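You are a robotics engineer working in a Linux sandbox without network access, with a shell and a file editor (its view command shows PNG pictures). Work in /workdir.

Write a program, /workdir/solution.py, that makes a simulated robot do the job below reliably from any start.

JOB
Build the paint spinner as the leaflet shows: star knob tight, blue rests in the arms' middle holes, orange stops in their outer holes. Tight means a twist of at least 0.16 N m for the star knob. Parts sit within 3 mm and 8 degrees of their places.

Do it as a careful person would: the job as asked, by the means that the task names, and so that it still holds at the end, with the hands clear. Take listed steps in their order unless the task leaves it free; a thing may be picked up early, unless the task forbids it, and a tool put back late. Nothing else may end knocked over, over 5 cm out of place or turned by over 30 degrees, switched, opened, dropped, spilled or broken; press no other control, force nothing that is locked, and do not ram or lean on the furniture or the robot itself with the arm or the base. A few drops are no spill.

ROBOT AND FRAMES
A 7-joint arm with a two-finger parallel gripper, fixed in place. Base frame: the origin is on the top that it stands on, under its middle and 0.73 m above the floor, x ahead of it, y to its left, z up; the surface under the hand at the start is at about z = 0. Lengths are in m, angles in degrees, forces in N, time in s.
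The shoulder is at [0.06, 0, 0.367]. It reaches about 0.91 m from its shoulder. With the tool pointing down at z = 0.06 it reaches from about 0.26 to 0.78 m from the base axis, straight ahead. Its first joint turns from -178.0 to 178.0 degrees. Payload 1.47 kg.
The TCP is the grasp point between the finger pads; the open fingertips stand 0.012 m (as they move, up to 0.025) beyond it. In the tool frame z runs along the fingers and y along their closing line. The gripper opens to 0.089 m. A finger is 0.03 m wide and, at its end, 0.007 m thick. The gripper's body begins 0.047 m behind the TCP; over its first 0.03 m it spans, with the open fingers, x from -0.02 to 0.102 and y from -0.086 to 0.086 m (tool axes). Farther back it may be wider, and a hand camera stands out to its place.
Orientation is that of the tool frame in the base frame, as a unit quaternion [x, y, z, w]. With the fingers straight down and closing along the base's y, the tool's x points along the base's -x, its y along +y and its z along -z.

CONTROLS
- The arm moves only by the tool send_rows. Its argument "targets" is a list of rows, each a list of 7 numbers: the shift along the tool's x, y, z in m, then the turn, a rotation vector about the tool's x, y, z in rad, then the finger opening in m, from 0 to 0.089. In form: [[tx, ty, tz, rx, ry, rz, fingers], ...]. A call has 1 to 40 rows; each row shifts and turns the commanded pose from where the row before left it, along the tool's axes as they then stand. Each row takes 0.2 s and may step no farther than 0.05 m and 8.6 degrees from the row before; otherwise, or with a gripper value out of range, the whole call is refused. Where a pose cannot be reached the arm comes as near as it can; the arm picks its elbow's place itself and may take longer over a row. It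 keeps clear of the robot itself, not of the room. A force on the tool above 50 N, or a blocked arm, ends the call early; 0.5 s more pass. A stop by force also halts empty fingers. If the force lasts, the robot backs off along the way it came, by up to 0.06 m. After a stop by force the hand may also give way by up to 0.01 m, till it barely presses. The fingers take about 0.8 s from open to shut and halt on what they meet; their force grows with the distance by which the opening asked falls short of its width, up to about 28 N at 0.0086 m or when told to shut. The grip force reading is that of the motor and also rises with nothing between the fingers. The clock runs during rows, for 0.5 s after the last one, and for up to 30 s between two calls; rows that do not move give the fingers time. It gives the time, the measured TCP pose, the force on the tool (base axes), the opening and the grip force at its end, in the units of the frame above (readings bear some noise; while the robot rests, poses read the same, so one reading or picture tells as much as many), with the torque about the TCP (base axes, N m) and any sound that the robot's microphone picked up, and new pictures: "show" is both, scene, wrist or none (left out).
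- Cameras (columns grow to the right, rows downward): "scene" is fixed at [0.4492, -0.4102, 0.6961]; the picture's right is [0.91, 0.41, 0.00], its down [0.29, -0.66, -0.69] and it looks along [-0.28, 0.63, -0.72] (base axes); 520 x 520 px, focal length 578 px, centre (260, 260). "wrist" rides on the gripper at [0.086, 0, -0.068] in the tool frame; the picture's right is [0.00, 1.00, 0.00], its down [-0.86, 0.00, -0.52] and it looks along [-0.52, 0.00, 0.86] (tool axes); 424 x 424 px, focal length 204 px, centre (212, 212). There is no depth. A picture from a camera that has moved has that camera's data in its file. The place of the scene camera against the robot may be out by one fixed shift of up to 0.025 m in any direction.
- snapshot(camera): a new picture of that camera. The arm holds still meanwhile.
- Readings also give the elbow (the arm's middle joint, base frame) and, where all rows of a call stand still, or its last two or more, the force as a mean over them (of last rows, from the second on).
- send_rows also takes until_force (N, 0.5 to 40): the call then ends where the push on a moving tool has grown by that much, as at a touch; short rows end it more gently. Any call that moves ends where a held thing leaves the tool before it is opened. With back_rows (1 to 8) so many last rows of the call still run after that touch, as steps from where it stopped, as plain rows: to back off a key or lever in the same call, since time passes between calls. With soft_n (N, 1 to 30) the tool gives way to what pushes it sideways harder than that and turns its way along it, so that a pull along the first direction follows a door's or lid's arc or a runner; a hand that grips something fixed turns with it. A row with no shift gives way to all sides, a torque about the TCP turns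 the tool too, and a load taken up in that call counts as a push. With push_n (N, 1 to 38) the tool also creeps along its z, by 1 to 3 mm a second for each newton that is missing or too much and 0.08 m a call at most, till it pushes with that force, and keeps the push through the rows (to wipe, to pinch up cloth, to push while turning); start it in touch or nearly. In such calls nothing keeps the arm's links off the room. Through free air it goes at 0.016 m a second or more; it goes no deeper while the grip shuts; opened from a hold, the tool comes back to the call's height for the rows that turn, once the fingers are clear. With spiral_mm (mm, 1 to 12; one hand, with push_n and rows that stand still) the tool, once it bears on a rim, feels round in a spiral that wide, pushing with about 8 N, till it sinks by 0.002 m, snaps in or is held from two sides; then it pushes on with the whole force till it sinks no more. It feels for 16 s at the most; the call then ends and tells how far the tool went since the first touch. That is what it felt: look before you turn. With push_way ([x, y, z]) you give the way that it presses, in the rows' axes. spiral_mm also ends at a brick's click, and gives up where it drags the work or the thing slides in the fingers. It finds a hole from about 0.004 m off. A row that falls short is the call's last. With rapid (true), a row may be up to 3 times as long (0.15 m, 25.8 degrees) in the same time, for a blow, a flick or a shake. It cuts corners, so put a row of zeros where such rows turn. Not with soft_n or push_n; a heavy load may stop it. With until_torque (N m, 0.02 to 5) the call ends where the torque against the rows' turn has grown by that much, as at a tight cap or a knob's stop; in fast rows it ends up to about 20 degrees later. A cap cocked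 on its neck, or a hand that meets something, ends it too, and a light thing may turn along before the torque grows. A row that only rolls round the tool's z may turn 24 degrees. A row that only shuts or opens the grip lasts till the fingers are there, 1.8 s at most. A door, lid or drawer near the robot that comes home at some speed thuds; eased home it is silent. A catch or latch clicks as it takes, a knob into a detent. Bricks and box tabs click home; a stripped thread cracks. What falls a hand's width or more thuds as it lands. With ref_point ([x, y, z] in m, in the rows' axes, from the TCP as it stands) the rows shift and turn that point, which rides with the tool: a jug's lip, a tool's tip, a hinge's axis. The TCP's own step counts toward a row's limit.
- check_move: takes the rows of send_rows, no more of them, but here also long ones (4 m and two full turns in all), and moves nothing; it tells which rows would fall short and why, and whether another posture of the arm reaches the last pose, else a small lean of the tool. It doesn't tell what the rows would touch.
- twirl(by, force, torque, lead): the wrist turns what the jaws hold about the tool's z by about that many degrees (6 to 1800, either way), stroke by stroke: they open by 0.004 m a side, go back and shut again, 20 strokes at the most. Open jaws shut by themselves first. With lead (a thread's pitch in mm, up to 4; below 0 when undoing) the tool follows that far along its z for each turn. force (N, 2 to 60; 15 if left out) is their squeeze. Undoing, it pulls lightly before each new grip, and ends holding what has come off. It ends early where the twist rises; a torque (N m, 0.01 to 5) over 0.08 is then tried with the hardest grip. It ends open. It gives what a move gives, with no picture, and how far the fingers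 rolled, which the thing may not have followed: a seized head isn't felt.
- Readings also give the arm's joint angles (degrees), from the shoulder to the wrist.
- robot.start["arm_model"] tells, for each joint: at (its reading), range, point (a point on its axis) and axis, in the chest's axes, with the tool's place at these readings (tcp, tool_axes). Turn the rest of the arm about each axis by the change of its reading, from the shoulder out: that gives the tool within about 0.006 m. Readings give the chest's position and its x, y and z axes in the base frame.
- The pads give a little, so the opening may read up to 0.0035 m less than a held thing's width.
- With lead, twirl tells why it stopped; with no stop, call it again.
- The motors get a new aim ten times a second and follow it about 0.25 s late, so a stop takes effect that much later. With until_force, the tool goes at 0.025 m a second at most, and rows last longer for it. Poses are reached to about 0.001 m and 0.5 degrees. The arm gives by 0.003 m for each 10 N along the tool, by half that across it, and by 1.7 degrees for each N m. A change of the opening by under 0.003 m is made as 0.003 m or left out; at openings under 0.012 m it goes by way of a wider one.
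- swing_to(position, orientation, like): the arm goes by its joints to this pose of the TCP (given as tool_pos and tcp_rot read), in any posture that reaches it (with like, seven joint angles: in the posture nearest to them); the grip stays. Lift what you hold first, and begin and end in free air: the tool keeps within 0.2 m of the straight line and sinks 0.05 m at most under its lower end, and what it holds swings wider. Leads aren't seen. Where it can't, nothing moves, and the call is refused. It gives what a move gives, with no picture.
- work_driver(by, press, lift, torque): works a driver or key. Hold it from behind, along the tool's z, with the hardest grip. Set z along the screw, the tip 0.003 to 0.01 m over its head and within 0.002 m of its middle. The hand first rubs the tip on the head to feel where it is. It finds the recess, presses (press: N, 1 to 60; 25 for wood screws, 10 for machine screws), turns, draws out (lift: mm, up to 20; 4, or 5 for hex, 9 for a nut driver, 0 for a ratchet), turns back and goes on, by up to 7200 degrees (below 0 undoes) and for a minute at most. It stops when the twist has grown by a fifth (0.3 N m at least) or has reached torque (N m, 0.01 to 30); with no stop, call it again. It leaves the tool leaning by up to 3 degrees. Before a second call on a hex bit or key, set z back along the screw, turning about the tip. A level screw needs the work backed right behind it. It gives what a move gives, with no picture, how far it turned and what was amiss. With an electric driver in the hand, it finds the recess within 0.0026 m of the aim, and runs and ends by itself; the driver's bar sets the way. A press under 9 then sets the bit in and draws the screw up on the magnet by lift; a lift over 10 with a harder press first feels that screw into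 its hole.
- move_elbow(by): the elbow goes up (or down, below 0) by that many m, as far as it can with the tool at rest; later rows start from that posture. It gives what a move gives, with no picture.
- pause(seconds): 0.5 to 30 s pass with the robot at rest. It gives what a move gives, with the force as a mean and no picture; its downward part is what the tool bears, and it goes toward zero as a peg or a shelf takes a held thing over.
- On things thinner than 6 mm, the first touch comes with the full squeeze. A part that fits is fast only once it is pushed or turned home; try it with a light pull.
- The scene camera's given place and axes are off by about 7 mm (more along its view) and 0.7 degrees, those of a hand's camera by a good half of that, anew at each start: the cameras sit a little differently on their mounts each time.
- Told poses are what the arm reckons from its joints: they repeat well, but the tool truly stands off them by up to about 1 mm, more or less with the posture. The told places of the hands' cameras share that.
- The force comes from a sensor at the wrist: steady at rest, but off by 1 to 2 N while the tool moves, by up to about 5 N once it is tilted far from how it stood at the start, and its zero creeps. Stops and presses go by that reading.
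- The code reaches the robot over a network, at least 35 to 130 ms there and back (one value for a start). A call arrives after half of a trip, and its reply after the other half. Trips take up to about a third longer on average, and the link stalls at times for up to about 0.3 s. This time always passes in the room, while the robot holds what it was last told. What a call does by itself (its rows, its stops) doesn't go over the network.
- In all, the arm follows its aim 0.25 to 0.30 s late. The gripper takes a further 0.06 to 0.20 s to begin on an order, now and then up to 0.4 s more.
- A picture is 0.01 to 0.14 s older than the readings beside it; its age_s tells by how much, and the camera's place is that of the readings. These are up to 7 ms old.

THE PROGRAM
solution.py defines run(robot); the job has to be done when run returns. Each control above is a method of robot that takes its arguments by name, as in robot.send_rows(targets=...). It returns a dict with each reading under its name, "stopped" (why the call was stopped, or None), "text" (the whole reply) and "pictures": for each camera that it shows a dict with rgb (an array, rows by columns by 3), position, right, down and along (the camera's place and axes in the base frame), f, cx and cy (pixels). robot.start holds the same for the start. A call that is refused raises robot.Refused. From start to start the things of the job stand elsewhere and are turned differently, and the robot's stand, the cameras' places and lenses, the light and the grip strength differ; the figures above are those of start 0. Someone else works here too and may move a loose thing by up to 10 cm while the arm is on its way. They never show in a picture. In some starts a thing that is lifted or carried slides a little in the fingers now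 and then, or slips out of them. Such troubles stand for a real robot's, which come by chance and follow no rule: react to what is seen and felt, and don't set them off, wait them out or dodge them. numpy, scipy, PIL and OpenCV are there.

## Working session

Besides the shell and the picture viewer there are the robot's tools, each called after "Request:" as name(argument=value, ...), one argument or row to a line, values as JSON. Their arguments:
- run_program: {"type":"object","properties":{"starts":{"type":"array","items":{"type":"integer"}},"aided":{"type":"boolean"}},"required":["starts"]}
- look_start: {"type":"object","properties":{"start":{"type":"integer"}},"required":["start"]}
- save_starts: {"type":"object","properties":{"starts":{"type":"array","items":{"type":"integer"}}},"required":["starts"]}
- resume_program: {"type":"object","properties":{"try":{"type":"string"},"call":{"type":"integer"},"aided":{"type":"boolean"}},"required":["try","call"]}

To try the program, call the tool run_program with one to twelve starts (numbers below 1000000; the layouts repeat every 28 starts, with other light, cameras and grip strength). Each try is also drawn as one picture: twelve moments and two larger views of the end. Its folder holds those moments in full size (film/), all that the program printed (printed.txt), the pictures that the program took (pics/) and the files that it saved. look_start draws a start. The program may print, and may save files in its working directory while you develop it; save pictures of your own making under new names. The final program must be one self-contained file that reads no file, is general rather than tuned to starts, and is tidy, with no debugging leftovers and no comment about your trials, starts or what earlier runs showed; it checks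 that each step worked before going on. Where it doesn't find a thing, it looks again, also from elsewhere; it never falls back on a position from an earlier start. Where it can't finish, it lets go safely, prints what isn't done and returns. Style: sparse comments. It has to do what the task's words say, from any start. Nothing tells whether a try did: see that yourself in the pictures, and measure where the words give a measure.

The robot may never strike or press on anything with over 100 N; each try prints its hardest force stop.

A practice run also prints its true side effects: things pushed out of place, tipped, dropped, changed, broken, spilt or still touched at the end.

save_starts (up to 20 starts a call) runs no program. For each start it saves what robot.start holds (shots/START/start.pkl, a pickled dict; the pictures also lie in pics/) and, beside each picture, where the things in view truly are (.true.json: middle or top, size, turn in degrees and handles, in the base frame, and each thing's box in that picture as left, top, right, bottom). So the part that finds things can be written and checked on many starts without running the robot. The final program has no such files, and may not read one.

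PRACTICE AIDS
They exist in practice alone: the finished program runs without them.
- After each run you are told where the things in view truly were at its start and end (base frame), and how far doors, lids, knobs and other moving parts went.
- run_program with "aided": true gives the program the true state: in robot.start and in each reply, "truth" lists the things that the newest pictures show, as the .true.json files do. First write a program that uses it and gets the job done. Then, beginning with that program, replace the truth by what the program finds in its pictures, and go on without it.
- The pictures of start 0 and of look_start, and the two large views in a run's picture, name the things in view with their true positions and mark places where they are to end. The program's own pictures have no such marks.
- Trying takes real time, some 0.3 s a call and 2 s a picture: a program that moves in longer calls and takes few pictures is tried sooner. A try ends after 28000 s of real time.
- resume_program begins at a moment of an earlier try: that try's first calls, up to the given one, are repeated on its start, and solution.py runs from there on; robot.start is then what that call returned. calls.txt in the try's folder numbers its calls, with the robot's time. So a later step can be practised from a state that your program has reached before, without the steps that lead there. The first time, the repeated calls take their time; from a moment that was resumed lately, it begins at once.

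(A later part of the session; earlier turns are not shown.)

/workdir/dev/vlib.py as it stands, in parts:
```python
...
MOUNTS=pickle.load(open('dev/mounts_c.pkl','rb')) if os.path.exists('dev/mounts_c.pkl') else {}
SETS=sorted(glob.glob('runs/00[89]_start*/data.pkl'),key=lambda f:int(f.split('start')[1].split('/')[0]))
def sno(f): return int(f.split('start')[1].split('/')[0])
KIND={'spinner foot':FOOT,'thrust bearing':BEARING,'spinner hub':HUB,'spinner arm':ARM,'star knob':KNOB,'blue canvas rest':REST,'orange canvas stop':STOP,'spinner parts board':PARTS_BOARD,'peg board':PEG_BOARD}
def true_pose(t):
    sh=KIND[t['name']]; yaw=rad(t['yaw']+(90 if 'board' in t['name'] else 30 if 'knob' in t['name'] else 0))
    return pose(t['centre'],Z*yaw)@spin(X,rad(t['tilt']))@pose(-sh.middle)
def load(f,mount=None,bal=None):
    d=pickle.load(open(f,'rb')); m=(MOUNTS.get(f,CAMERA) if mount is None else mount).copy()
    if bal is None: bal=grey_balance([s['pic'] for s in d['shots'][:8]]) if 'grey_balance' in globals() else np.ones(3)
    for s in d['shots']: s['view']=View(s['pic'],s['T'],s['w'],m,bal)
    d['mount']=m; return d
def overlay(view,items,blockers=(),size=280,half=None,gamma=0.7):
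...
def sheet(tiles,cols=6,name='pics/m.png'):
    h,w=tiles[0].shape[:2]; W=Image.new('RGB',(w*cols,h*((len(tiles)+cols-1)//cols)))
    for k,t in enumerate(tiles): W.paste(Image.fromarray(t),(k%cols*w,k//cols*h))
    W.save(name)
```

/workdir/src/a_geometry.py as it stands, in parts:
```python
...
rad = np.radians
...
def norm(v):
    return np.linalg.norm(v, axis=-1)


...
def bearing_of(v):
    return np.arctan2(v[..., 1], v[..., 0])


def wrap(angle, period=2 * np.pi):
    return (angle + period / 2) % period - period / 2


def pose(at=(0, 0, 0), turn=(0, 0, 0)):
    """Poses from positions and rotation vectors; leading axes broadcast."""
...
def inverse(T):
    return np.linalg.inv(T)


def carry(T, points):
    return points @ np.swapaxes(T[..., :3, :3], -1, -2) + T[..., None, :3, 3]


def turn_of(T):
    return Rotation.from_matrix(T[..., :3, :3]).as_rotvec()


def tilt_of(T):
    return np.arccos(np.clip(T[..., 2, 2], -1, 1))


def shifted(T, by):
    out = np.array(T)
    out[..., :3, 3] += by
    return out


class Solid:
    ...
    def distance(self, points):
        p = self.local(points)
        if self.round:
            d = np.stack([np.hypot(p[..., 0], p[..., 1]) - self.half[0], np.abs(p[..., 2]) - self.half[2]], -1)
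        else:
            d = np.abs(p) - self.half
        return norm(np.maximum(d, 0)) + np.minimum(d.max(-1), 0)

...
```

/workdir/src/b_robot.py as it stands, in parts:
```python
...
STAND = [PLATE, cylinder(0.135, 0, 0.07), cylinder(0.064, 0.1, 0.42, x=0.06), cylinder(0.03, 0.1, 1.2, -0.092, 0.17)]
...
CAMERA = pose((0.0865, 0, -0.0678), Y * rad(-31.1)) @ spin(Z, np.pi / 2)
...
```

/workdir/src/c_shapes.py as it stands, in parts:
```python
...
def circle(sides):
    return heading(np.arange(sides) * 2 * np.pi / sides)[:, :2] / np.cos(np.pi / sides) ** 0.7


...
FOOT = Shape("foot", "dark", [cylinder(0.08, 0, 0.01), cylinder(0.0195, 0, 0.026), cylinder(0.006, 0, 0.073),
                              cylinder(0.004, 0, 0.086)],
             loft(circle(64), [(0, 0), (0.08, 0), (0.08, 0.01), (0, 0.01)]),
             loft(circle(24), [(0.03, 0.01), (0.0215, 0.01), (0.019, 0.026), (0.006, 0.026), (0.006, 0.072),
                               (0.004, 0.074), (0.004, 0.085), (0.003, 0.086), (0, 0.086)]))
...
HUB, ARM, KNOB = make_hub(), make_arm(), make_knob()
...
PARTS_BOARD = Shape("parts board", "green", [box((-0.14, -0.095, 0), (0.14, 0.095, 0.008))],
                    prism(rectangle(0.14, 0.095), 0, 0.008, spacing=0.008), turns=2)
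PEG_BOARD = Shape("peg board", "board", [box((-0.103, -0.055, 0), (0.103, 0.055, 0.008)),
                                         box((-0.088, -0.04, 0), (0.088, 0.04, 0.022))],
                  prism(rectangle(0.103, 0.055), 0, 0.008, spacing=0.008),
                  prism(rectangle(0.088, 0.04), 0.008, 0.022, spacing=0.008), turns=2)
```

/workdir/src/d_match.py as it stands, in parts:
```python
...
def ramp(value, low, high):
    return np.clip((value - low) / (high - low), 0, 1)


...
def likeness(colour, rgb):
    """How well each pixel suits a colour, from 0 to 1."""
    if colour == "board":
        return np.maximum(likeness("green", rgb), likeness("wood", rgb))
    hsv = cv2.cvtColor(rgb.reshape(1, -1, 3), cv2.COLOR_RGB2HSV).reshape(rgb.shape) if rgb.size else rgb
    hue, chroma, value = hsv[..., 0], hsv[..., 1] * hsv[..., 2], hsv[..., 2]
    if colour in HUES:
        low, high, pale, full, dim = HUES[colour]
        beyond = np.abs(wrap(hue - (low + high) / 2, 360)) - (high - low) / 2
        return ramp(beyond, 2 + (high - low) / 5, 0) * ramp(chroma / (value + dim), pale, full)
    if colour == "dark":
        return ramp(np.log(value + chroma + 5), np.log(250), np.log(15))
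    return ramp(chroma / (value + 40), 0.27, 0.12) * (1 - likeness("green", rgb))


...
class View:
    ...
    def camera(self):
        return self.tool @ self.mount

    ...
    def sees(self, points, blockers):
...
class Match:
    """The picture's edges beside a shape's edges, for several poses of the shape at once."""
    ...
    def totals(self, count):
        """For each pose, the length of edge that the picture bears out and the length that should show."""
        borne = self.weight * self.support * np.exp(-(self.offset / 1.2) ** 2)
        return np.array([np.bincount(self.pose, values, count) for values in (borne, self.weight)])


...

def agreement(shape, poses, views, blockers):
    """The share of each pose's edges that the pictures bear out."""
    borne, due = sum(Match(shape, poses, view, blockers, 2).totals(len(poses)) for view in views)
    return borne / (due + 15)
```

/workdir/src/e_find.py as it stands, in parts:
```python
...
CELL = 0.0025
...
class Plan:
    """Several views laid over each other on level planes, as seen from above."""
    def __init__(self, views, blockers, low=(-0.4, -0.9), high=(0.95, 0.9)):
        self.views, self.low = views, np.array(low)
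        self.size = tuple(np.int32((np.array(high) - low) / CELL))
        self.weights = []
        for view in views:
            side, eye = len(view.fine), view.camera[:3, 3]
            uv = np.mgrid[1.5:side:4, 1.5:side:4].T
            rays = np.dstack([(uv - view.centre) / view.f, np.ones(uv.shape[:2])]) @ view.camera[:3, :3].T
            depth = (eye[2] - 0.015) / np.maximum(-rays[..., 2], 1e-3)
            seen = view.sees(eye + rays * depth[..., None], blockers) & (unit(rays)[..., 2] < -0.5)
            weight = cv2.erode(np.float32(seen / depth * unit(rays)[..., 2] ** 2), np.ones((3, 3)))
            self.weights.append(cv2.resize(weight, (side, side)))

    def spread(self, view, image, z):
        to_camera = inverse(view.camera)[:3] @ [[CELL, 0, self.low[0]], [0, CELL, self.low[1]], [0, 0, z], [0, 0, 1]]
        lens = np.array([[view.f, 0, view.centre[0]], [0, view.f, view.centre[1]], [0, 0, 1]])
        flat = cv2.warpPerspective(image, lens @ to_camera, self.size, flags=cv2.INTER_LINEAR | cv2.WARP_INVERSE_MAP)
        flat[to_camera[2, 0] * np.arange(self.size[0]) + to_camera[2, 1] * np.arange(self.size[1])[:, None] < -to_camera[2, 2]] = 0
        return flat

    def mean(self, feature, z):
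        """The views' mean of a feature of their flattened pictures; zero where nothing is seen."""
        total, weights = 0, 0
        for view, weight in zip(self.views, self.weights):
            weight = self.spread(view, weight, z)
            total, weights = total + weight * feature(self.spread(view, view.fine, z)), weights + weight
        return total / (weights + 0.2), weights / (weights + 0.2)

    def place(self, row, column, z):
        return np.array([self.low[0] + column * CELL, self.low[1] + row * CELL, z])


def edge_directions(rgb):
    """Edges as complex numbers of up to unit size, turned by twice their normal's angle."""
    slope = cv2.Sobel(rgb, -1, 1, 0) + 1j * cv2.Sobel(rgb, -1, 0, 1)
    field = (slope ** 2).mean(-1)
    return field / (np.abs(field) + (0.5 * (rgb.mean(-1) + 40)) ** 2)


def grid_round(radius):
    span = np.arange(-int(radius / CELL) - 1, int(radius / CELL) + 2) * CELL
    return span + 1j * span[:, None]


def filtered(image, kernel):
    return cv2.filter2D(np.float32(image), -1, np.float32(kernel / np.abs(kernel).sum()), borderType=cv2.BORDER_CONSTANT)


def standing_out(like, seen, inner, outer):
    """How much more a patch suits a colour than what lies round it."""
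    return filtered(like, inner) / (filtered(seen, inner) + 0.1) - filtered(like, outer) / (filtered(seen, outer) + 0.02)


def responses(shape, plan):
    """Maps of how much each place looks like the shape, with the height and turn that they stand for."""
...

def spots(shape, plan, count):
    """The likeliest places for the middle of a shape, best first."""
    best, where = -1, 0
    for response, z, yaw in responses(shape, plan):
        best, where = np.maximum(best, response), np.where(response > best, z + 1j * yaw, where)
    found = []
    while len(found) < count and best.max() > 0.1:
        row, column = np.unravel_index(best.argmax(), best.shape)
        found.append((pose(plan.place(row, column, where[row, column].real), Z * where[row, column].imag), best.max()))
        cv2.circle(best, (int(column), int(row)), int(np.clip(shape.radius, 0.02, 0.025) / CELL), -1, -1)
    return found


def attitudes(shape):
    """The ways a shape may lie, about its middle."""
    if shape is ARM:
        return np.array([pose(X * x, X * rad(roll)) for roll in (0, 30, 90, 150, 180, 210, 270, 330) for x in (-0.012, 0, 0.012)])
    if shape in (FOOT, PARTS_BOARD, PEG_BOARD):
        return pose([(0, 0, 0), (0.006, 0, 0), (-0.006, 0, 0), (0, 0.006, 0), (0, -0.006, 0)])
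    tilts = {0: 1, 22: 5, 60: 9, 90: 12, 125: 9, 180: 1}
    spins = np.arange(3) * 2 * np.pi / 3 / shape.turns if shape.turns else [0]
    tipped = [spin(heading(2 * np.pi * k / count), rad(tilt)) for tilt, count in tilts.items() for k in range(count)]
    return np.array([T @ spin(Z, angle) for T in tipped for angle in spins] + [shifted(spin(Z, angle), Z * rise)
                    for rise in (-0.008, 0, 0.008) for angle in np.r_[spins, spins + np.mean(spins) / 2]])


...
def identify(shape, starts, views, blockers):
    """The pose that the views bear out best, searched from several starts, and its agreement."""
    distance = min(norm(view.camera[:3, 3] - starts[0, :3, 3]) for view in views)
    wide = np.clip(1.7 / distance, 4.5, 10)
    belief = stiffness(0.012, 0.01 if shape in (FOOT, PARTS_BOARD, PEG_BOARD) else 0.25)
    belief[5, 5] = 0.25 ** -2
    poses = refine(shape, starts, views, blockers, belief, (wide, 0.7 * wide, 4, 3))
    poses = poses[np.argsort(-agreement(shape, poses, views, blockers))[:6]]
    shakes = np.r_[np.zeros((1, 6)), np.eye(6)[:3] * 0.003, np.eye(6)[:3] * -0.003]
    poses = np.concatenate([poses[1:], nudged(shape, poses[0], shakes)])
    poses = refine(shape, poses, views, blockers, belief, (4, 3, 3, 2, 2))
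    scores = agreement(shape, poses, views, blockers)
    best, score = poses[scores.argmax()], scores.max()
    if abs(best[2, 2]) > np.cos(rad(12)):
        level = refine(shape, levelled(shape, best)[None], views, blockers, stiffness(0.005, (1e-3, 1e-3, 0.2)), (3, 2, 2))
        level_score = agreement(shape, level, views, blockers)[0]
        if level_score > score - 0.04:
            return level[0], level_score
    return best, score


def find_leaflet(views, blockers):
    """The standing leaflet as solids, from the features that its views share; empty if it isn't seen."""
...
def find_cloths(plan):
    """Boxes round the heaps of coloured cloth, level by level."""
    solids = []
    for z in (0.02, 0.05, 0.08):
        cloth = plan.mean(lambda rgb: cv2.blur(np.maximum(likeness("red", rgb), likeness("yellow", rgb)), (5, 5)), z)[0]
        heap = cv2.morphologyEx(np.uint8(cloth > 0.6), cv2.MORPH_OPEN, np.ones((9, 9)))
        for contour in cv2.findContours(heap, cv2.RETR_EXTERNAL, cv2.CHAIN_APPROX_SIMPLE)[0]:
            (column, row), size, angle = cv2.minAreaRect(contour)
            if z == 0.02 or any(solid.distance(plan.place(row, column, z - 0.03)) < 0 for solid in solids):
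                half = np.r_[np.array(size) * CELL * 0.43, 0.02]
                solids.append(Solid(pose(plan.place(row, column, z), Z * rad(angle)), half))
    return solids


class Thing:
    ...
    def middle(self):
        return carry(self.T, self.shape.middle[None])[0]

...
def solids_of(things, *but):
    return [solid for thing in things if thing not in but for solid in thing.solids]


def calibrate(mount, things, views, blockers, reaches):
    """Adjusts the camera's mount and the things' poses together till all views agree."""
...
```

```bash
cd /workdir && python3 - <<'E'
s=open('src/d_match.py').read()
s=s.replace('''        return ramp(beyond, 2 + (high - low) / 5, 0) * ramp(chroma / (value + dim), pale, full)
''','''        like = ramp(beyond, 2 + (high - low) / 5, 0) * ramp(chroma / (value + dim), pale, full)
        return like * (1 - likeness("yellow", rgb)) if colour == "wood" else like
''')
a=s.index("def agreement")
s=s[:a]+'''def judge(shape, poses, views, blockers):
    """For each pose, the share of its edges that the views bear out, and a merit for choosing among poses."""
    borne, due = sum(Match(shape, poses, view, blockers, 2).totals(len(poses)) for view in views)
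    sunk = np.maximum(0, -0.003 - (poses[:, 2, :3] @ shape.points.T).min(1) - poses[:, 2, 3])
    return borne / (due + 15), borne - (0.4 + 20 * sunk) * due


def agreement(shape, T, views, blockers):
    return judge(shape, T[None], views, blockers)[0][0]


'''
open('src/d_match.py','w').write(s)

s=open('src/e_find.py').read()
a=s.index("    def mean(self"); b=s.index("    def place(")
s=s[:a]+'''    def mean(self, layers, z):
        """The weighted mean of one flattened layer per view, zero where nothing is seen, and where that is."""
        weights = [self.spread(view, weight, z) for view, weight in zip(self.views, self.weights)]
        return sum(w * layer for w, layer in zip(weights, layers)) / (sum(weights) + 0.2), 1 - 0.2 / (sum(weights) + 0.2)

    def colour(self, colour, z):
        if colour not in self.likes:
            self.likes[colour] = [np.float32(likeness(colour, view.fine)) for view in self.views]
        return self.mean([self.spread(view, like, z) for view, like in zip(self.views, self.likes[colour])], z)

    def edges(self, z):
        return self.mean([edge_directions(self.spread(view, view.fine, z)) for view in self.views], z)[0]

'''+s[b:]
s=s.replace("        self.weights = []\n","        self.weights, self.likes = [], {}\n")
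s=s.replace("        flat[to_camera[2, 0] * np.arange(self.size[0]) + to_camera[2, 1] * np.arange(self.size[1])[:, None] < -to_camera[2, 2]] = 0\n        return flat\n","")
s=s.replace("        flat = cv2.warpPerspective","        return cv2.warpPerspective")
s=s.replace('''    slope = cv2.Sobel(rgb, -1, 1, 0) + 1j * cv2.Sobel(rgb, -1, 0, 1)
    field = (slope ** 2).mean(-1)
    return field / (np.abs(field) + (0.5 * (rgb.mean(-1) + 40)) ** 2)
''','''    across, down, third = cv2.Sobel(rgb, -1, 1, 0), cv2.Sobel(rgb, -1, 0, 1), np.full(3, 1 / 3, np.float32)
    field = (across ** 2 - down ** 2) @ third + 2j * ((across * down) @ third)
    return field / (np.abs(field) + (0.5 * (rgb @ third + 40)) ** 2)
''')
a=s.index("def standing_out"); b=s.index("def spots")
s=s[:a]+'''def share(colour_map, patch):
    like, seen = colour_map
    return filtered(like, patch) / (filtered(seen, patch) + 0.05)


def bar_responses(shape, plan):
    length, width = shape.points[:, :2].max(0)
    like = plan.colour(shape.colour, 0.02 if shape is ARM else 0.01)
    for yaw in rad(np.arange(0, 180, 4 if shape is ARM else 9)):
        at = grid_round(shape.radius + 0.02) * np.exp(-1j * yaw)
        beyond = np.maximum(np.abs(at.real) - length, np.abs(at.imag) - width)
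        response = share(like, beyond < 0) - 1.5 * share(like, np.abs(beyond - 0.011) < 0.007)
        yield response, 0.015 if shape is ARM else shape.height / 2, yaw


def disc_responses(shape, plan):
    radius = 0.0165 if shape is KNOB else shape.radius
    at = grid_round(radius + 0.016)
    heights = {FOOT: (0.01,), HUB: (0.02, 0.03), BEARING: (0.009, 0.017), KNOB: (0.015, 0.028)}
    for z in heights.get(shape, (0.01, 0.024, 0.038)):
        like, round_it = plan.colour(shape.colour, z), np.abs(np.abs(at) - radius - 0.01) < 0.004
        response = share(like, np.abs(at) < 0.9 * radius)
        if shape is KNOB:
            sides = [share(like, round_it & ((at * 1j ** k).real > 0.7 * np.abs(at))) for k in range(4)]
            response = 5 * (response - (np.max(sides, 0) + np.median(sides, 0)) / 2)
        else:
            response -= share(like, round_it)
        if shape in heights:
            edges, ring = plan.edges(z), np.exp(-((np.abs(at) - radius) / 0.002) ** 2 + 2j * np.angle(at))
            response = 0.4 * response + 0.64 * (filtered(edges.real, ring.real) + filtered(edges.imag, ring.imag))
        yield response, {FOOT: 0.043, HUB: z - 0.006, BEARING: z - 0.004, KNOB: z - 0.005}.get(shape, z), 0.0


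'''+s[b:]
s=s.replace("in responses(shape, plan):","in (bar_responses if shape.turns == 2 else disc_responses)(shape, plan):")
s=s.replace("best.max() > 0.1:","best.max() > 0.15:")
s=s.replace("""        cv2.circle(best, (int(column), int(row)), int(np.clip(shape.radius, 0.02, 0.025) / CELL), -1, -1)
""","""        apart = np.maximum(shape.points[:, :2].max(0), 0.02) / CELL
        cv2.ellipse(best, ((float(column), float(row)), 2 * apart, np.degrees(where[row, column].imag)), -1, -1)
""")
s=s.replace("np.argsort(-agreement(shape, poses, views, blockers))[:6]","np.argsort(-judge(shape, poses, views, blockers)[1])[:6]")
s=s.replace("""    scores = agreement(shape, poses, views, blockers)
    best, score = poses[scores.argmax()], scores.max()
""","""    scores, merits = judge(shape, poses, views, blockers)
    best, score = poses[merits.argmax()], scores[merits.argmax()]
""")
s=s.replace("""(3, 2, 2))
        level_score = agreement(shape, level, views, blockers)[0]""","""(3, 2, 2))[0]
        level_score = agreement(shape, level, views, blockers)""").replace("return level[0], level_score","return level, level_score")
s=s.replace("""        cloth = plan.mean(lambda rgb: cv2.blur(np.maximum(likeness("red", rgb), likeness("yellow", rgb)), (5, 5)), z)[0]
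""","""        cloth = cv2.blur(plan.colour("red", z)[0] + plan.colour("yellow", z)[0], (5, 5))
""")
s+='''def discover(shape, plan, known, blockers, count):
    """Up to so many things of a shape in the plan's views, other than the known ones, best first."""
    found = []
    for T, response in spots(shape, plan, count + sum(thing.shape is shape for thing in known) + 3):
        if crowded(T[:3, 3], shape, known) or (len(found) >= count and response < 0.5 * max(r for _, r, _ in found)):
            continue
        others = blockers + solids_of(known)
        probes = T[:3, 3] + np.r_[np.eye(3), -np.eye(3)] * 0.012
        clarity = [view.sees(probes, blockers).mean() / norm(view.camera[:3, 3] - T[:3, 3]) for view in plan.views]
        views = [plan.views[i] for i in np.argsort(clarity)[::-1][:4]]
        T, score = identify(shape, T @ attitudes(shape) @ pose(-shape.middle), views, others)
        found.append((Thing(shape, T), response, score))
    new = []
    for thing, response, score in sorted(found, key=lambda entry: -0.5 * entry[1] - entry[2]):
        if score > 0.28 and thing.middle[2] < 0.13 and len(new) < count and not crowded(thing.middle, shape, known + new):
            new.append(thing)
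    return new


def crowded(point, shape, things):
    """Whether a thing's middle can't be at the point, since another thing is."""
    boards = (PARTS_BOARD, PEG_BOARD)
    rivals = [thing for thing in things if (thing.shape in boards) == (shape in boards)]
    return any(solid.distance(point) < (0.05 if shape in boards else 0.003) for solid in solids_of(rivals))


'''
open('src/e_find.py','w').write(s)
E
cat > dev/t12.py <<'E'
exec(open('dev/vlib.py').read())
STOCK={FOOT:1,PARTS_BOARD:1,PEG_BOARD:1,ARM:2,HUB:1,REST:4,STOP:4,KNOB:1,BEARING:1}
def err(f,m): e=inverse(MOUNTS[f])@m; return f"{e[:3,3]*1000} {np.degrees(turn_of(e))}"
for f in SETS[eval(sys.argv[1])]:
    d=load(f,CAMERA); vs=[s['view'] for s in d['shots'][:8]]; t0=time.time()
    L=STAND+find_leaflet(vs,STAND); plan=Plan(vs,L); things=[]; out=[]
    for sh,n in STOCK.items():
        if sh is HUB:
            calibrate(d['mount'],things,vs,L,(5,4,3,3,2,2)); plan=Plan(vs,L)
        new=discover(sh,plan,things,L,n); o=[]
        for th in new:
            t=min((t for t in d['truth'].values() if KIND.get(t['name']) is sh),key=lambda t:norm(th.middle-t['centre'])); e=norm(th.middle-t['centre']); dt=np.degrees(tilt_of(th.T))-t['tilt']
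            o.append(f"{agreement(sh,th.T,vs,L+solids_of(things))*100:.0f}/{e*1000:.0f}{'' if e<0.012 else 'X'}{f'({dt:.0f})' if abs(dt)>12 else ''}")
        things+=new; out.append(sh.name.split()[-1][:4]+' '+' '.join(o+['MISS']*(n-len(new))))
    print(sno(f),' | '.join(out),f'{time.time()-t0:.0f}s',flush=True)
    pickle.dump([(t.shape.name,t.T) for t in things],open(f'dev/stock{sno(f)}.pkl','wb'))
E
export OMP_NUM_THREADS=1 OPENBLAS_NUM_THREADS=1; python3 dev/t12.py "slice(0,7)" > /tmp/a.txt 2>&1 & python3 dev/t12.py "slice(7,14)" > /tmp/b.txt 2>&1; wait; cat /tmp/a.txt /tmp/b.txt
```

```text
0 foot 51/6 | boar 56/4 | boar 34/3 | arm 76/451X(135) 65/5 | hub 59/4 | rest 64/4 63/7 59/7 58/5 | stop 74/4 76/5 70/4 69/4 | knob 59/4 | bear 71/5 24s
2 foot 46/8 | boar 55/9 | boar 32/3 | arm 68/5 64/6(180) | hub 62/3 | rest 72/2 66/2 66/4 66/4 | stop 78/2 74/2 75/2 68/2 | knob 62/2 | bear 80/4 24s
3 foot 48/8 | boar MISS | boar 35/8 | arm 56/5(180) 46/13X | hub 63/0 | rest 71/0 71/1 60/0 56/1 | stop 81/1 81/1 81/1 70/1 | knob 60/1 | bear 68/0(180) 26s
9 foot 45/3 | boar 49/6 | boar 37/3 | arm 69/4 66/5 | hub 58/5 | rest 63/6 61/4 58/6 53/6 | stop 74/5 74/5 71/4 72/5 | knob 56/5 | bear 71/5(180) 23s
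11 foot 53/4 | boar 57/2 | boar 39/3 | arm 65/4 64/4(180) | hub 55/2 | rest 65/1 61/3 60/3 39/1 | stop 72/2 73/1 74/2 72/2 | knob 64/2 | bear 79/3(180) 23s
13 foot 53/5 | boar 43/5 | boar 42/7 | arm 69/4 65/5(180) | hub 63/3 | rest 74/3 69/2 73/3 61/3 | stop 80/3 79/3 80/3 80/3 | knob 64/3 | bear 72/3 26s
14 foot 58/13X | boar 62/11 | boar 44/11 | arm 67/13X 68/12X | hub 56/3 | rest 67/3 65/1 57/4 58/3 | stop 69/5 73/3 68/5 64/4 | knob 55/4 | bear 52/3 24s
16 foot 44/3 | boar 41/4 | boar 36/4 | arm 44/16X 52/135X(59) | hub 63/1 | rest 62/1 60/2 64/1 66/1 | stop 80/1 79/1 78/1 77/1 | knob 68/1 | bear 75/1 25s
17 foot 58/6 | boar 42/4 | boar 35/653X | arm 60/5 60/6 | hub 53/7 | rest 51/5 60/5 59/5 57/5 | stop 55/4 63/3 64/4 54/4 | knob 56/5 | bear 73/7 25s
19 foot 45/9 | boar 56/10 | boar 40/10 | arm 65/9 60/8 | hub 59/7 | rest 58/9 55/9 59/9 57/10 | stop 76/9 71/9 71/8 72/9 | knob 59/9 | bear 82/9 24s
20 foot 41/9 | boar MISS | boar 33/11 | arm 48/6(180) 45/7 | hub 59/1 | rest 68/2 48/2 48/3 50/2 | stop 80/3 78/4 79/4 74/2 | knob 61/1 | bear 71/1(180) 25s
22 foot 46/11 | boar 47/7 | boar 41/559X | arm 72/432X(135) 65/11 | hub 64/2 | rest 63/2 59/3 54/3 52/2 | stop 73/2 68/2 64/2 61/4 | knob 64/2 | bear 75/1(180) 22s
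23 foot 58/3 | boar 48/3 | boar 45/1 | arm 65/2 68/1 | hub 63/3 | rest 72/2 71/5 59/3 61/4 | stop 74/3 72/3 68/3 68/3 | knob 61/3 | bear 74/3 27s
27 foot 60/6 | boar 45/6 | boar 27/9 | arm 78/432X(134) 72/458X(46) | hub 54/5(180) | rest 53/3 41/4(24) 40/5 29/7(69) | stop 52/5 36/11 35/10 MISS | knob 44/467X(28) | bear 72/3(180) 22s
```

```bash
cd /workdir && cat > dev/t13.py <<'E'
exec(open('dev/vlib.py').read())
tiles=[]
for st in eval(sys.argv[1]):
    f=[f for f in SETS if sno(f)==st][0]; d=load(f); vs=[s['view'] for s in d['shots'][:8]]
    L=STAND+find_leaflet(vs,STAND); plan=Plan(vs,L)
    rgb=np.dstack([plan.mean([plan.spread(v,v.fine[...,c].copy(),0.015) for v in vs],0.015)[0] for c in range(3)])
    tiles+=[np.clip(rgb,0,255).astype('u1'),(255*np.dstack([plan.colour(c,0.015)[0] for c in('wood','green','yellow')])).astype('u1')]
    print([(round(r,2),T[:2,3]) for T,r in spots(PARTS_BOARD,plan,3)],[(round(r,2),T[:2,3]) for T,r in spots(PEG_BOARD,plan,3)])
sheet([cv2.resize(t[::-1],None,fx=0.75,fy=0.75,interpolation=cv2.INTER_AREA) for t in tiles],4)
E
python3 dev/t13.py "[27,3,17,22]"
```

```text
[(np.float32(0.53), array([0.06, 0.35])), (np.float32(0.37), array([0.13, 0.28])), (np.float32(0.23), array([0.  , 0.18]))] [(np.float32(0.71), array([0.36, 0.02])), (np.float32(0.46), array([0.12, 0.41])), (np.float32(0.43), array([-0.01,  0.3 ]))]
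[(np.float32(0.44), array([ 0.31, -0.17])), (np.float32(0.32), array([ 0.31, -0.27])), (np.float32(0.31), array([ 0.45, -0.17]))] [(np.float32(0.75), array([ 0.27, -0.63])), (np.float32(0.5), array([ 0.23, -0.16])), (np.float32(0.46), array([ 0.39, -0.18]))]
[(np.float32(0.66), array([0.05, 0.36])), (np.float32(0.39), array([0.12, 0.29])), (np.float32(0.25), array([-0.03,  0.43]))] [(np.float32(0.79), array([0.43, 0.66])), (np.float32(0.67), array([0.36, 0.02])), (np.float32(0.48), array([0.42, 0.6 ]))]
[(np.float32(0.48), array([0.04, 0.35])), (np.float32(0.36), array([0.11, 0.28])), (np.float32(0.27), array([-0.01,  0.18]))] [(np.float32(0.81), array([0.62, 0.52])), (np.float32(0.75), array([0.36, 0.02])), (np.float32(0.56), array([0.3 , 0.79]))]
```

View /workdir/pics/m.png

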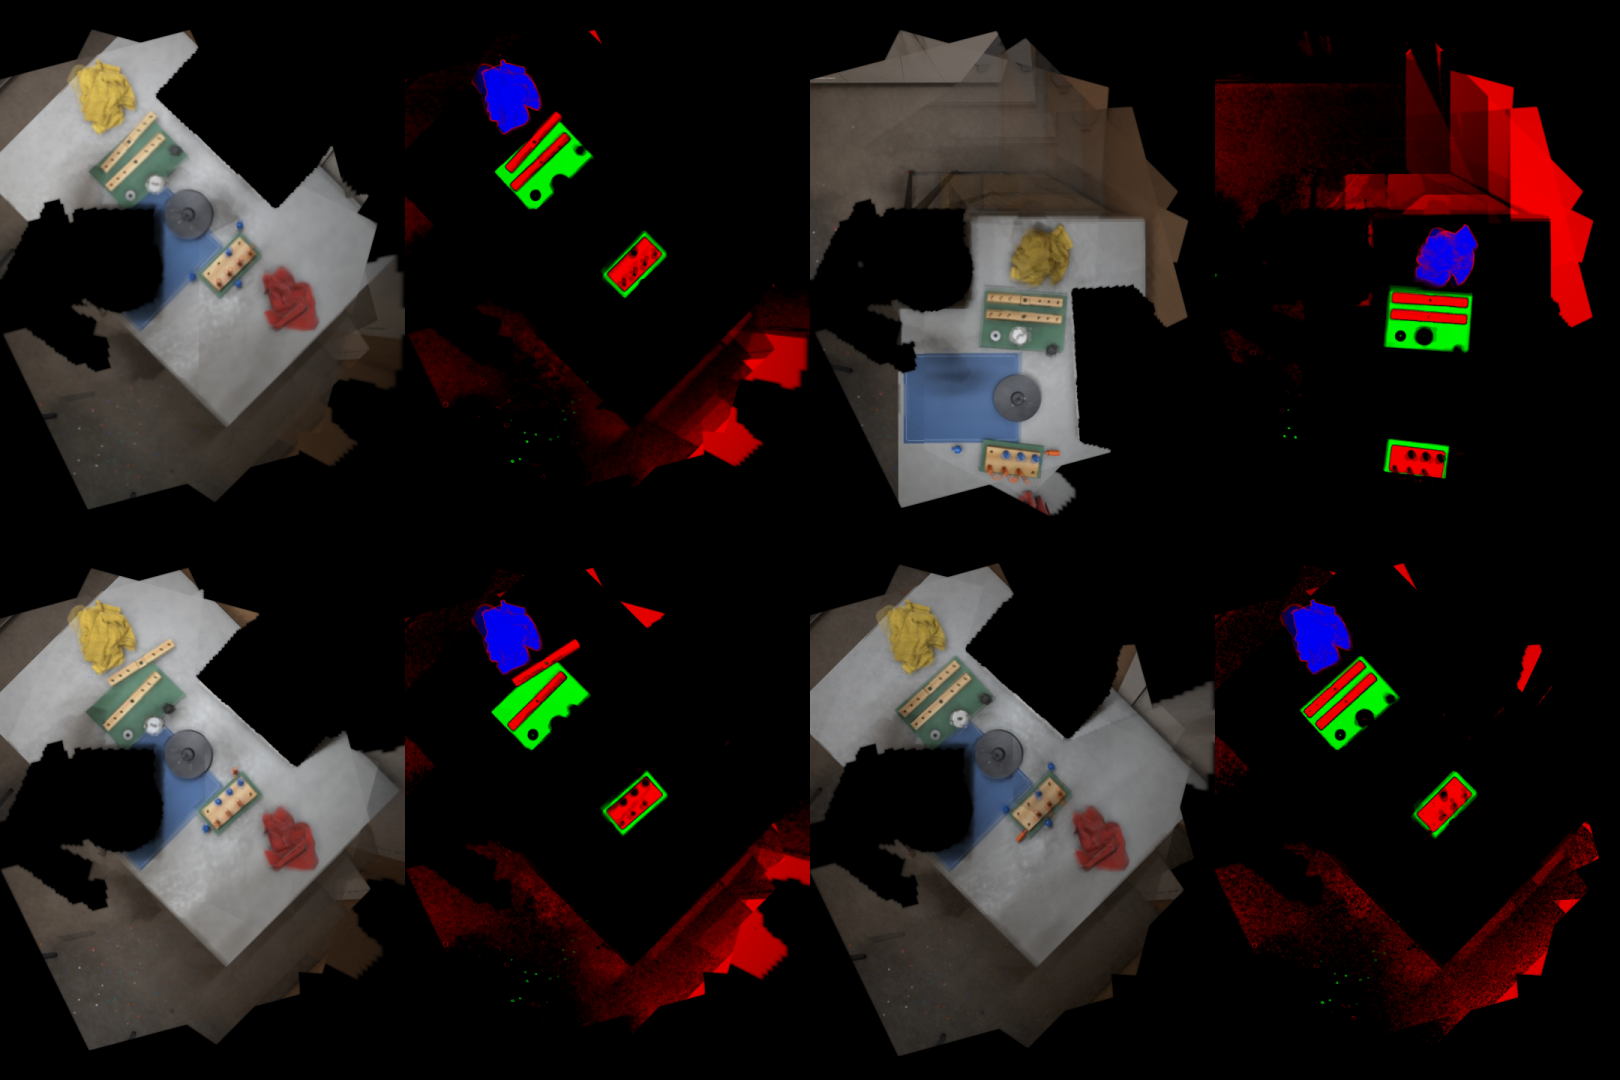

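```bash
cd /workdir && python3 - <<'E'
s=open('src/e_find.py').read()
a=s.index("def bar_responses"); b=s.index("def disc_responses")
s=s[:a]+'''def bar_responses(shape, plan):
    length, width = shape.points[:, :2].max(0)
    wood, green = plan.colour("wood", 0.02), plan.colour("green", 0.008)
    for yaw in rad(np.arange(0, 180, 4 if shape is ARM else 6)):
        at = grid_round(shape.radius + 0.02) * np.exp(-1j * yaw)
        beyond = np.maximum(np.abs(at.real) - length, np.abs(at.imag) - width)
        inside, round_it = beyond < 0, np.abs(beyond - 0.011) < 0.007
        if shape is ARM:
            response = filtered(wood[0], inside) - 1.5 * share(wood, round_it)
        elif shape is PEG_BOARD:
            response = np.minimum(share(wood, beyond < -0.015), 1.5 * share(green, inside & (beyond > -0.013)))
        else:
            response = np.minimum(share(wood, inside) + filtered(green[0], inside), 3 * filtered(green[0], inside))
        yield response - (shape is not ARM) * share(green, round_it), 0.015 if shape is ARM else shape.height / 2, yaw


'''+s[b:]
s=s.replace("return pose([(0, 0, 0), (0.006, 0, 0), (-0.006, 0, 0), (0, 0.006, 0), (0, -0.006, 0)])",
 "return np.array([pose(shift, Z * yaw) for shift in (0 * X, X / 150, -X / 150, Y / 150, -Y / 150) for yaw in (0, 0.05, -0.05)])")
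s=s.replace("if shape in (FOOT, PARTS_BOARD, PEG_BOARD):\n        return np","if shape in GROUNDED:\n        return np").replace("0.01 if shape in (FOOT, PARTS_BOARD, PEG_BOARD) else","0.01 if shape in GROUNDED else")
s=s.replace("""            for view in views:
                match, camera""","""            if thing.shape in GROUNDED:
                ground = np.array([0, 0, 0.0005 ** -2, 0.002 ** -2, 0.002 ** -2, 0])
                A[own, own] += ground
                b[own] += ground * np.r_[-thing.T[:3, 3], np.cross(thing.T[:3, 2], Z)]
            for view in views:
                match, camera""")
a=s.index("def crowded")
s=s[:a]+'''def crowded(thing, things):
    """Whether another thing takes up the room that this one would need."""
    boards = (PARTS_BOARD, PEG_BOARD)
    if thing.shape in boards:
        return any(solid.distance(thing.middle) < 0.04 for solid in solids_of(t for t in things if t.shape in boards))
    core = carry(thing.T, thing.shape.middle + np.outer((0, 0.08, -0.08) if thing.shape is ARM else (0,), X))
    return any(solid.distance(core).min() < (-0.003 if other.shape in boards else 0.003)
               for other in things for solid in other.solids)


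'''
s=s.replace("if crowded(T[:3, 3], shape, known) or (len","if crowded(Thing(shape, shifted(T, Z * 0.004) @ pose(-shape.middle)), known) or (len")
s=s.replace("not crowded(thing.middle, shape, known + new)","not crowded(thing, known + new)").replace("if score > 0.28 and","if score > 0.22 and").replace("-0.5 * entry[1] - entry[2]","-entry[1] - entry[2]")
open('src/e_find.py','w').write(s)
s=open('src/c_shapes.py').read().rstrip()+"\nGROUNDED = (FOOT, PARTS_BOARD, PEG_BOARD)\n\n\n"
open('src/c_shapes.py','w').write(s)
E
sed -i "s/    print(sno(f),' | '.join(out)/    print(sno(f),err(f,d['mount']),' | '.join(out)/" dev/t12.py
export OMP_NUM_THREADS=1 OPENBLAS_NUM_THREADS=1; python3 dev/t12.py "slice(0,7)" > /tmp/a.txt 2>&1 & python3 dev/t12.py "slice(7,14)" > /tmp/b.txt 2>&1; wait; cat /tmp/a.txt /tmp/b.txt
```

```text
0 [ 0.55  1.9  -0.05] [ 0.2  -0.04 -0.06] foot 51/6 | boar 56/4 | boar 34/3 | arm 65/5 64/6 | hub 59/1 | rest 64/1 57/1 66/3 63/2 | stop 74/1 76/0 70/1 70/1 | knob 58/1 | bear 72/1 27s
2 [0.28 0.93 0.09] [0.14 0.07 0.04] foot 46/8 | boar 55/9 | boar 32/3 | arm 68/5 64/6(180) | hub 63/1 | rest 72/1 65/1 66/2 67/2 | stop 78/1 74/1 75/1 67/1 | knob 60/1 | bear 79/1 27s
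3 [-0.2  -0.25 -0.11] [-0.04  0.05  0.05] foot 48/8 | boar 37/7 | boar 35/8 | arm 59/5(180) 55/6 | hub 63/0 | rest 71/0 69/1 59/0 56/1 | stop 81/1 81/1 81/1 71/1 | knob 60/0 | bear 80/0 28s
9 [-0.09 -0.34  0.22] [-0.12  0.06  0.06] foot 45/3 | boar 49/6 | boar 37/3 | arm 69/4 66/5 | hub 59/0 | rest 61/1 62/2 59/1 57/1 | stop 75/2 75/1 72/1 72/1 | knob 56/1 | bear 78/1 25s
11 [ 0.14  0.36 -0.67] [ 0.01 -0.01 -0.07] foot 53/4 | boar 57/2 | boar 39/3 | arm 65/4 64/4(180) | hub 55/1 | rest 65/1 61/1 61/1 38/1 | stop 71/1 75/1 74/1 72/1 | knob 64/1 | bear 79/1 25s
13 [ 0.01 -0.35  0.46] [-0.05 -0.    0.02] foot 53/5 | boar 43/5 | boar 42/7 | arm 69/4 64/5 | hub 64/1 | rest 69/1 61/1 74/1 72/1 | stop 79/1 79/1 80/1 79/1 | knob 63/1 | bear 76/1(180) 28s
14 [-0.07  0.64 -0.89] [ 0.14  0.09 -0.04] foot 58/13X | boar 62/11 | boar 44/11 | arm 67/13X 68/12X | hub 58/1 | rest 67/2 66/4 58/1 57/1 | stop 71/1 68/1 73/1 65/1 | knob 55/1 | bear 48/4 27s
16 [-0.96  0.54  0.13] [0.09 0.15 0.04] foot 44/3 | boar 41/4 | boar 36/4 | arm 44/16X 43/9(159) | hub 63/0 | rest 62/1 60/1 65/1 66/0 | stop 79/1 80/1 79/1 77/1 | knob 68/0 | bear 78/1 26s
17 [0.93 1.32 0.64] [ 0.18 -0.04 -0.03] foot 58/6 | boar 42/4 | boar 37/5 | arm 60/6 60/5 | hub 58/2 | rest 61/1 68/1 67/2 60/1 | stop 70/1 63/1 65/1 61/1 | knob 64/1 | bear 73/2 26s
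19 [-0.11  0.79 -0.21] [ 0.12 -0.02 -0.09] foot 45/9 | boar 56/10 | boar 40/10 | arm 65/9 60/8 | hub 60/0 | rest 62/1 61/1 61/2 59/1 | stop 74/1 75/1 71/1 72/1 | knob 59/1 | bear 82/2 27s
20 [0.74 0.08 0.22] [ 0.03 -0.05 -0.03] foot 41/9 | boar 30/9 | boar 33/11 | arm 48/7 44/6(180) | hub 60/1 | rest 64/1 47/1 47/2 50/2 | stop 80/1 80/1 80/1 75/1 | knob 61/1 | bear 77/1 26s
22 [ 0.14  2.2  -0.07] [ 0.17 -0.02 -0.02] foot 46/11 | boar 47/7 | boar 32/6 | arm 65/11 62/11 | hub 65/1 | rest 60/2 59/1 50/1 52/2 | stop 73/2 69/2 64/1 62/2 | knob 63/1 | bear 75/2(180) 25s
23 [0.22 1.14 0.4 ] [ 0.19 -0.    0.02] foot 58/3 | boar 48/3 | boar 45/1 | arm 65/2 68/1 | hub 63/1 | rest 71/1 74/2 68/1 61/1 | stop 75/1 71/0 72/0 68/0 | knob 61/1 | bear 80/1 29s
27 [-3.93 -2.18 -4.21] [ 0.12 -0.03 -0.62] foot 60/6 | boar 45/6 | boar 27/9 | arm 56/6 55/6(180) | hub 54/8(180) | rest 52/3 40/6 34/4 MISS | stop 54/5 37/1(20) 35/14X(28) 36/5 | knob 40/467X(28) | bear 73/3(180) 24s
```

```bash
cd /workdir && python3 - <<'E'
exec(open('dev/vlib.py').read())
for f in SETS: e=inverse(CAMERA)@MOUNTS[f]; print(sno(f),e[:3,3]*1000,np.degrees(turn_of(e)))
f=SETS[-1]; d=load(f,CAMERA); vs=[s['view'] for s in d['shots'][:8]]
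L=STAND+find_leaflet(vs,STAND); plan=Plan(vs,L); things=[]
for sh,n in {FOOT:1,PARTS_BOARD:1,PEG_BOARD:1,ARM:2}.items(): things+=discover(sh,plan,things,L,n)
T0=[t.T for t in things]
for R in [(5,4,3,3,2,2),(8,6,5,4,4,3,3,2,2),(10,8,8,6,6,5,5,4,4,3,3,2,2)]:
    d['mount'][:]=CAMERA
    for t,T in zip(things,T0): t.T=T
    calibrate(d['mount'],things,vs,L,R); e=inverse(MOUNTS[f])@d['mount']; print(e[:3,3]*1000,np.degrees(turn_of(e)),[round(agreement(t.shape,t.T,vs,L),2) for t in things])
E
```

```text
0 [ 0.58 -0.28 -1.43] [ 0.42  0.09 -0.05]
2 [ 2.93 -0.98 -6.29] [-0.39 -0.02  0.12]
3 [0.24 2.16 5.4 ] [-0.29 -0.38  0.04]
9 [ 0.07  0.04 -6.16] [0.58 0.1  0.12]
11 [ 1.73 -0.77 -0.03] [ 0.14  0.04 -0.06]
13 [0.48 1.09 3.27] [-0.42  0.09 -0.16]
14 [ 1.79 -1.6  11.99] [ 0.08 -0.24  0.25]
16 [ 1.58 -0.97  6.97] [-0.2  -0.49  0.58]
17 [0.81 0.65 3.03] [0.02 0.24 0.12]
19 [-2.92  3.68 -6.59] [0.07 0.08 0.36]
20 [5.33 4.03 6.71] [-0.02  0.13  0.19]
22 [ 0.67 -3.12 -1.95] [ 0.46  0.3  -0.14]
23 [2.11 1.57 0.62] [ 0.09 -0.13 -0.3 ]
27 [2.81 1.69 2.78] [-0.44  0.01  0.45]
[-3.93 -2.18 -4.21] [ 0.12 -0.03 -0.62] [np.float64(0.62), np.float64(0.47), np.float64(0.34), np.float64(0.58), np.float64(0.56)]
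[ 0.28  0.25 -0.28] [ 0.07 -0.06  0.11] [np.float64(0.62), np.float64(0.47), np.float64(0.5), np.float64(0.58), np.float64(0.55)]
[ 0.27  0.27 -0.29] [ 0.07 -0.06  0.11] [np.float64(0.62), np.float64(0.47), np.float64(0.5), np.float64(0.58), np.float64(0.55)]
```

```bash
cd /workdir && cat > dev/t14.py <<'E'
exec(open('dev/vlib.py').read())
rng=np.random.default_rng(0); NV=int(sys.argv[2]); tiles=[]
for f in SETS[eval(sys.argv[1])]:
    d=load(f); out=[]; t0=time.time()
    known={k:Thing(KIND[t['name']],true_pose(t)) for k,t in d['truth'].items() if t['name'] in KIND}
    for k,t in d['truth'].items():
        vs=[s['view'] for s in d['shots'] if s['tag'].startswith(f'{k}:')][:NV]
        if not vs: continue
        sh=KIND[t['name']]; T=pose(t['centre']+rng.normal(0,0.002,3),Z*(rad(t['yaw']+rng.normal(0,1.5)) if sh is ARM else 0))
        bl=STAND+solids_of(known.values(),known[k])
        P,sc=identify(sh,T@attitudes(sh)@pose(-sh.middle),vs,bl); th=Thing(sh,P); e=norm(th.middle-t['centre']); tilt=np.degrees(tilt_of(P)); dt=tilt-t['tilt']
        if sh is BEARING: dt=min(tilt,180-tilt)-t['tilt']
        dy=np.degrees(wrap(bearing_of(P[:3,0])-rad(t['yaw']+30*(sh is KNOB)),2*np.pi/sh.turns)) if sh.turns and t['tilt'] in(0,180) else 0
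        bad=e>0.003 or abs(dt)>5 or abs(dy)>4
        out.append(f"{sh.name.split()[-1][:3]}{'['+str(t['tilt'])+']' if t['tilt'] else ''} {sc*100:.0f}/{e*1000:.1f}"+(f' BAD({dt:.0f},{dy:.0f})' if bad else ''))
        if bad: tiles+=[overlay(v,[(sh,P)],bl) for v in vs[:2]]
    print(sno(f),' '.join(out),f'{time.time()-t0:.0f}s',flush=True)
if tiles: sheet(tiles[:24],name=sys.argv[3])
E
export OMP_NUM_THREADS=1 OPENBLAS_NUM_THREADS=1; python3 dev/t14.py "slice(0,7)" 2 pics/m.png > /tmp/a.txt 2>&1 & python3 dev/t14.py "slice(7,14)" 2 pics/n.png > /tmp/b.txt 2>&1; wait; cat /tmp/a.txt /tmp/b.txt
```

```text
0 foo 56/0.5 hub 60/0.3 arm 80/0.5 arm[180] 81/0.9 res 68/0.9 res 44/0.7 res 67/0.8 sto 59/1.6 sto 61/0.8 kno 72/0.6 bea 72/1.4 4s
2 foo 55/1.1 bea 68/0.8 hub 66/1.3 arm 82/0.2 arm[180] 83/0.4 res 65/0.6 res 74/1.1 res 69/0.5 sto 73/1.5 sto[90] 72/1.1 kno 77/1.1 4s
3 foo 63/0.9 bea 82/0.1 hub 61/1.1 arm 84/0.1 arm[180] 88/0.4 res[90] 65/0.5 res 57/0.8 sto 63/2.0 sto[90] 72/0.7 kno 73/0.7 3s
9 foo 53/0.7 bea 80/1.2 hub 66/1.1 arm[17] 70/1.2 arm[180] 86/0.7 res 69/1.5 res 64/1.3 sto 68/0.3 sto 63/0.5 kno 69/0.9 3s
11 foo 51/0.6 bea 70/0.7 hub 58/0.6 arm 82/1.1 arm[180] 86/0.2 res[90] 56/0.9 res 73/0.7 res 69/0.2 sto 68/1.0 sto 63/0.7 kno 71/0.4 4s
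13 foo 62/0.4 bea 83/0.1 hub 63/0.5 arm 82/0.5 arm[180] 71/0.5 res 65/0.7 res 61/0.8 res[135] 69/3.3 BAD(-92,0) sto 55/1.2 BAD(5,0) kno[90] 65/0.8 3s
14 foo 47/0.4 bea[21] 39/1.3 hub 59/0.9 arm 80/1.1 arm[180] 82/1.2 res 58/1.2 res 44/0.7 res 63/0.7 sto 72/1.8 sto[97] 74/0.8 kno 72/0.8 3s
16 foo 62/0.7 bea 75/0.8 hub[15] 59/0.5 arm 83/0.6 arm[180] 88/1.1 res 62/1.1 res 65/0.6 res 59/0.3 sto 62/1.1 kno[180] 58/0.3 3s
17 foo 49/1.2 bea 72/1.4 hub 61/0.7 arm 81/1.3 arm[180] 68/1.3 res 70/1.5 res 76/0.6 sto 70/1.1 sto 63/0.9 kno 73/1.1 3s
19 foo 61/0.4 bea 67/0.9 hub 58/0.8 arm 83/1.0 arm[180] 85/0.6 res 75/0.7 sto 70/1.1 kno[63] 58/0.9 3s
20 foo 66/0.9 bea 83/0.7 hub 59/1.5 arm 85/0.9 arm[180] 85/1.2 res[94] 54/1.1 res 74/1.2 res 56/1.7 res 62/1.5 sto 63/0.9 sto 62/1.2 kno 66/1.2 4s
22 foo 52/0.6 hub 66/0.6 arm 82/0.6 arm[180] 77/0.5 res 64/0.6 res 61/0.4 res 69/1.1 res 65/0.6 sto[97] 72/0.5 sto 70/0.8 kno 75/0.6 bea 67/0.9 4s
23 foo 43/1.0 bea 80/1.0 hub[14] 65/0.6 arm[31] 81/0.6 arm[180] 80/0.7 res 69/0.7 res 66/0.9 res 70/0.7 res 65/1.0 sto 71/0.9 sto 67/0.1 kno 75/0.6 4s
27 foo 51/0.6 bea 65/0.2 hub 52/1.1 arm 64/0.9 arm[180] 75/0.5 res 52/0.6 res 60/0.7 res 52/0.7 res 64/0.6 sto 55/0.7 kno 67/0.3 3s
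```

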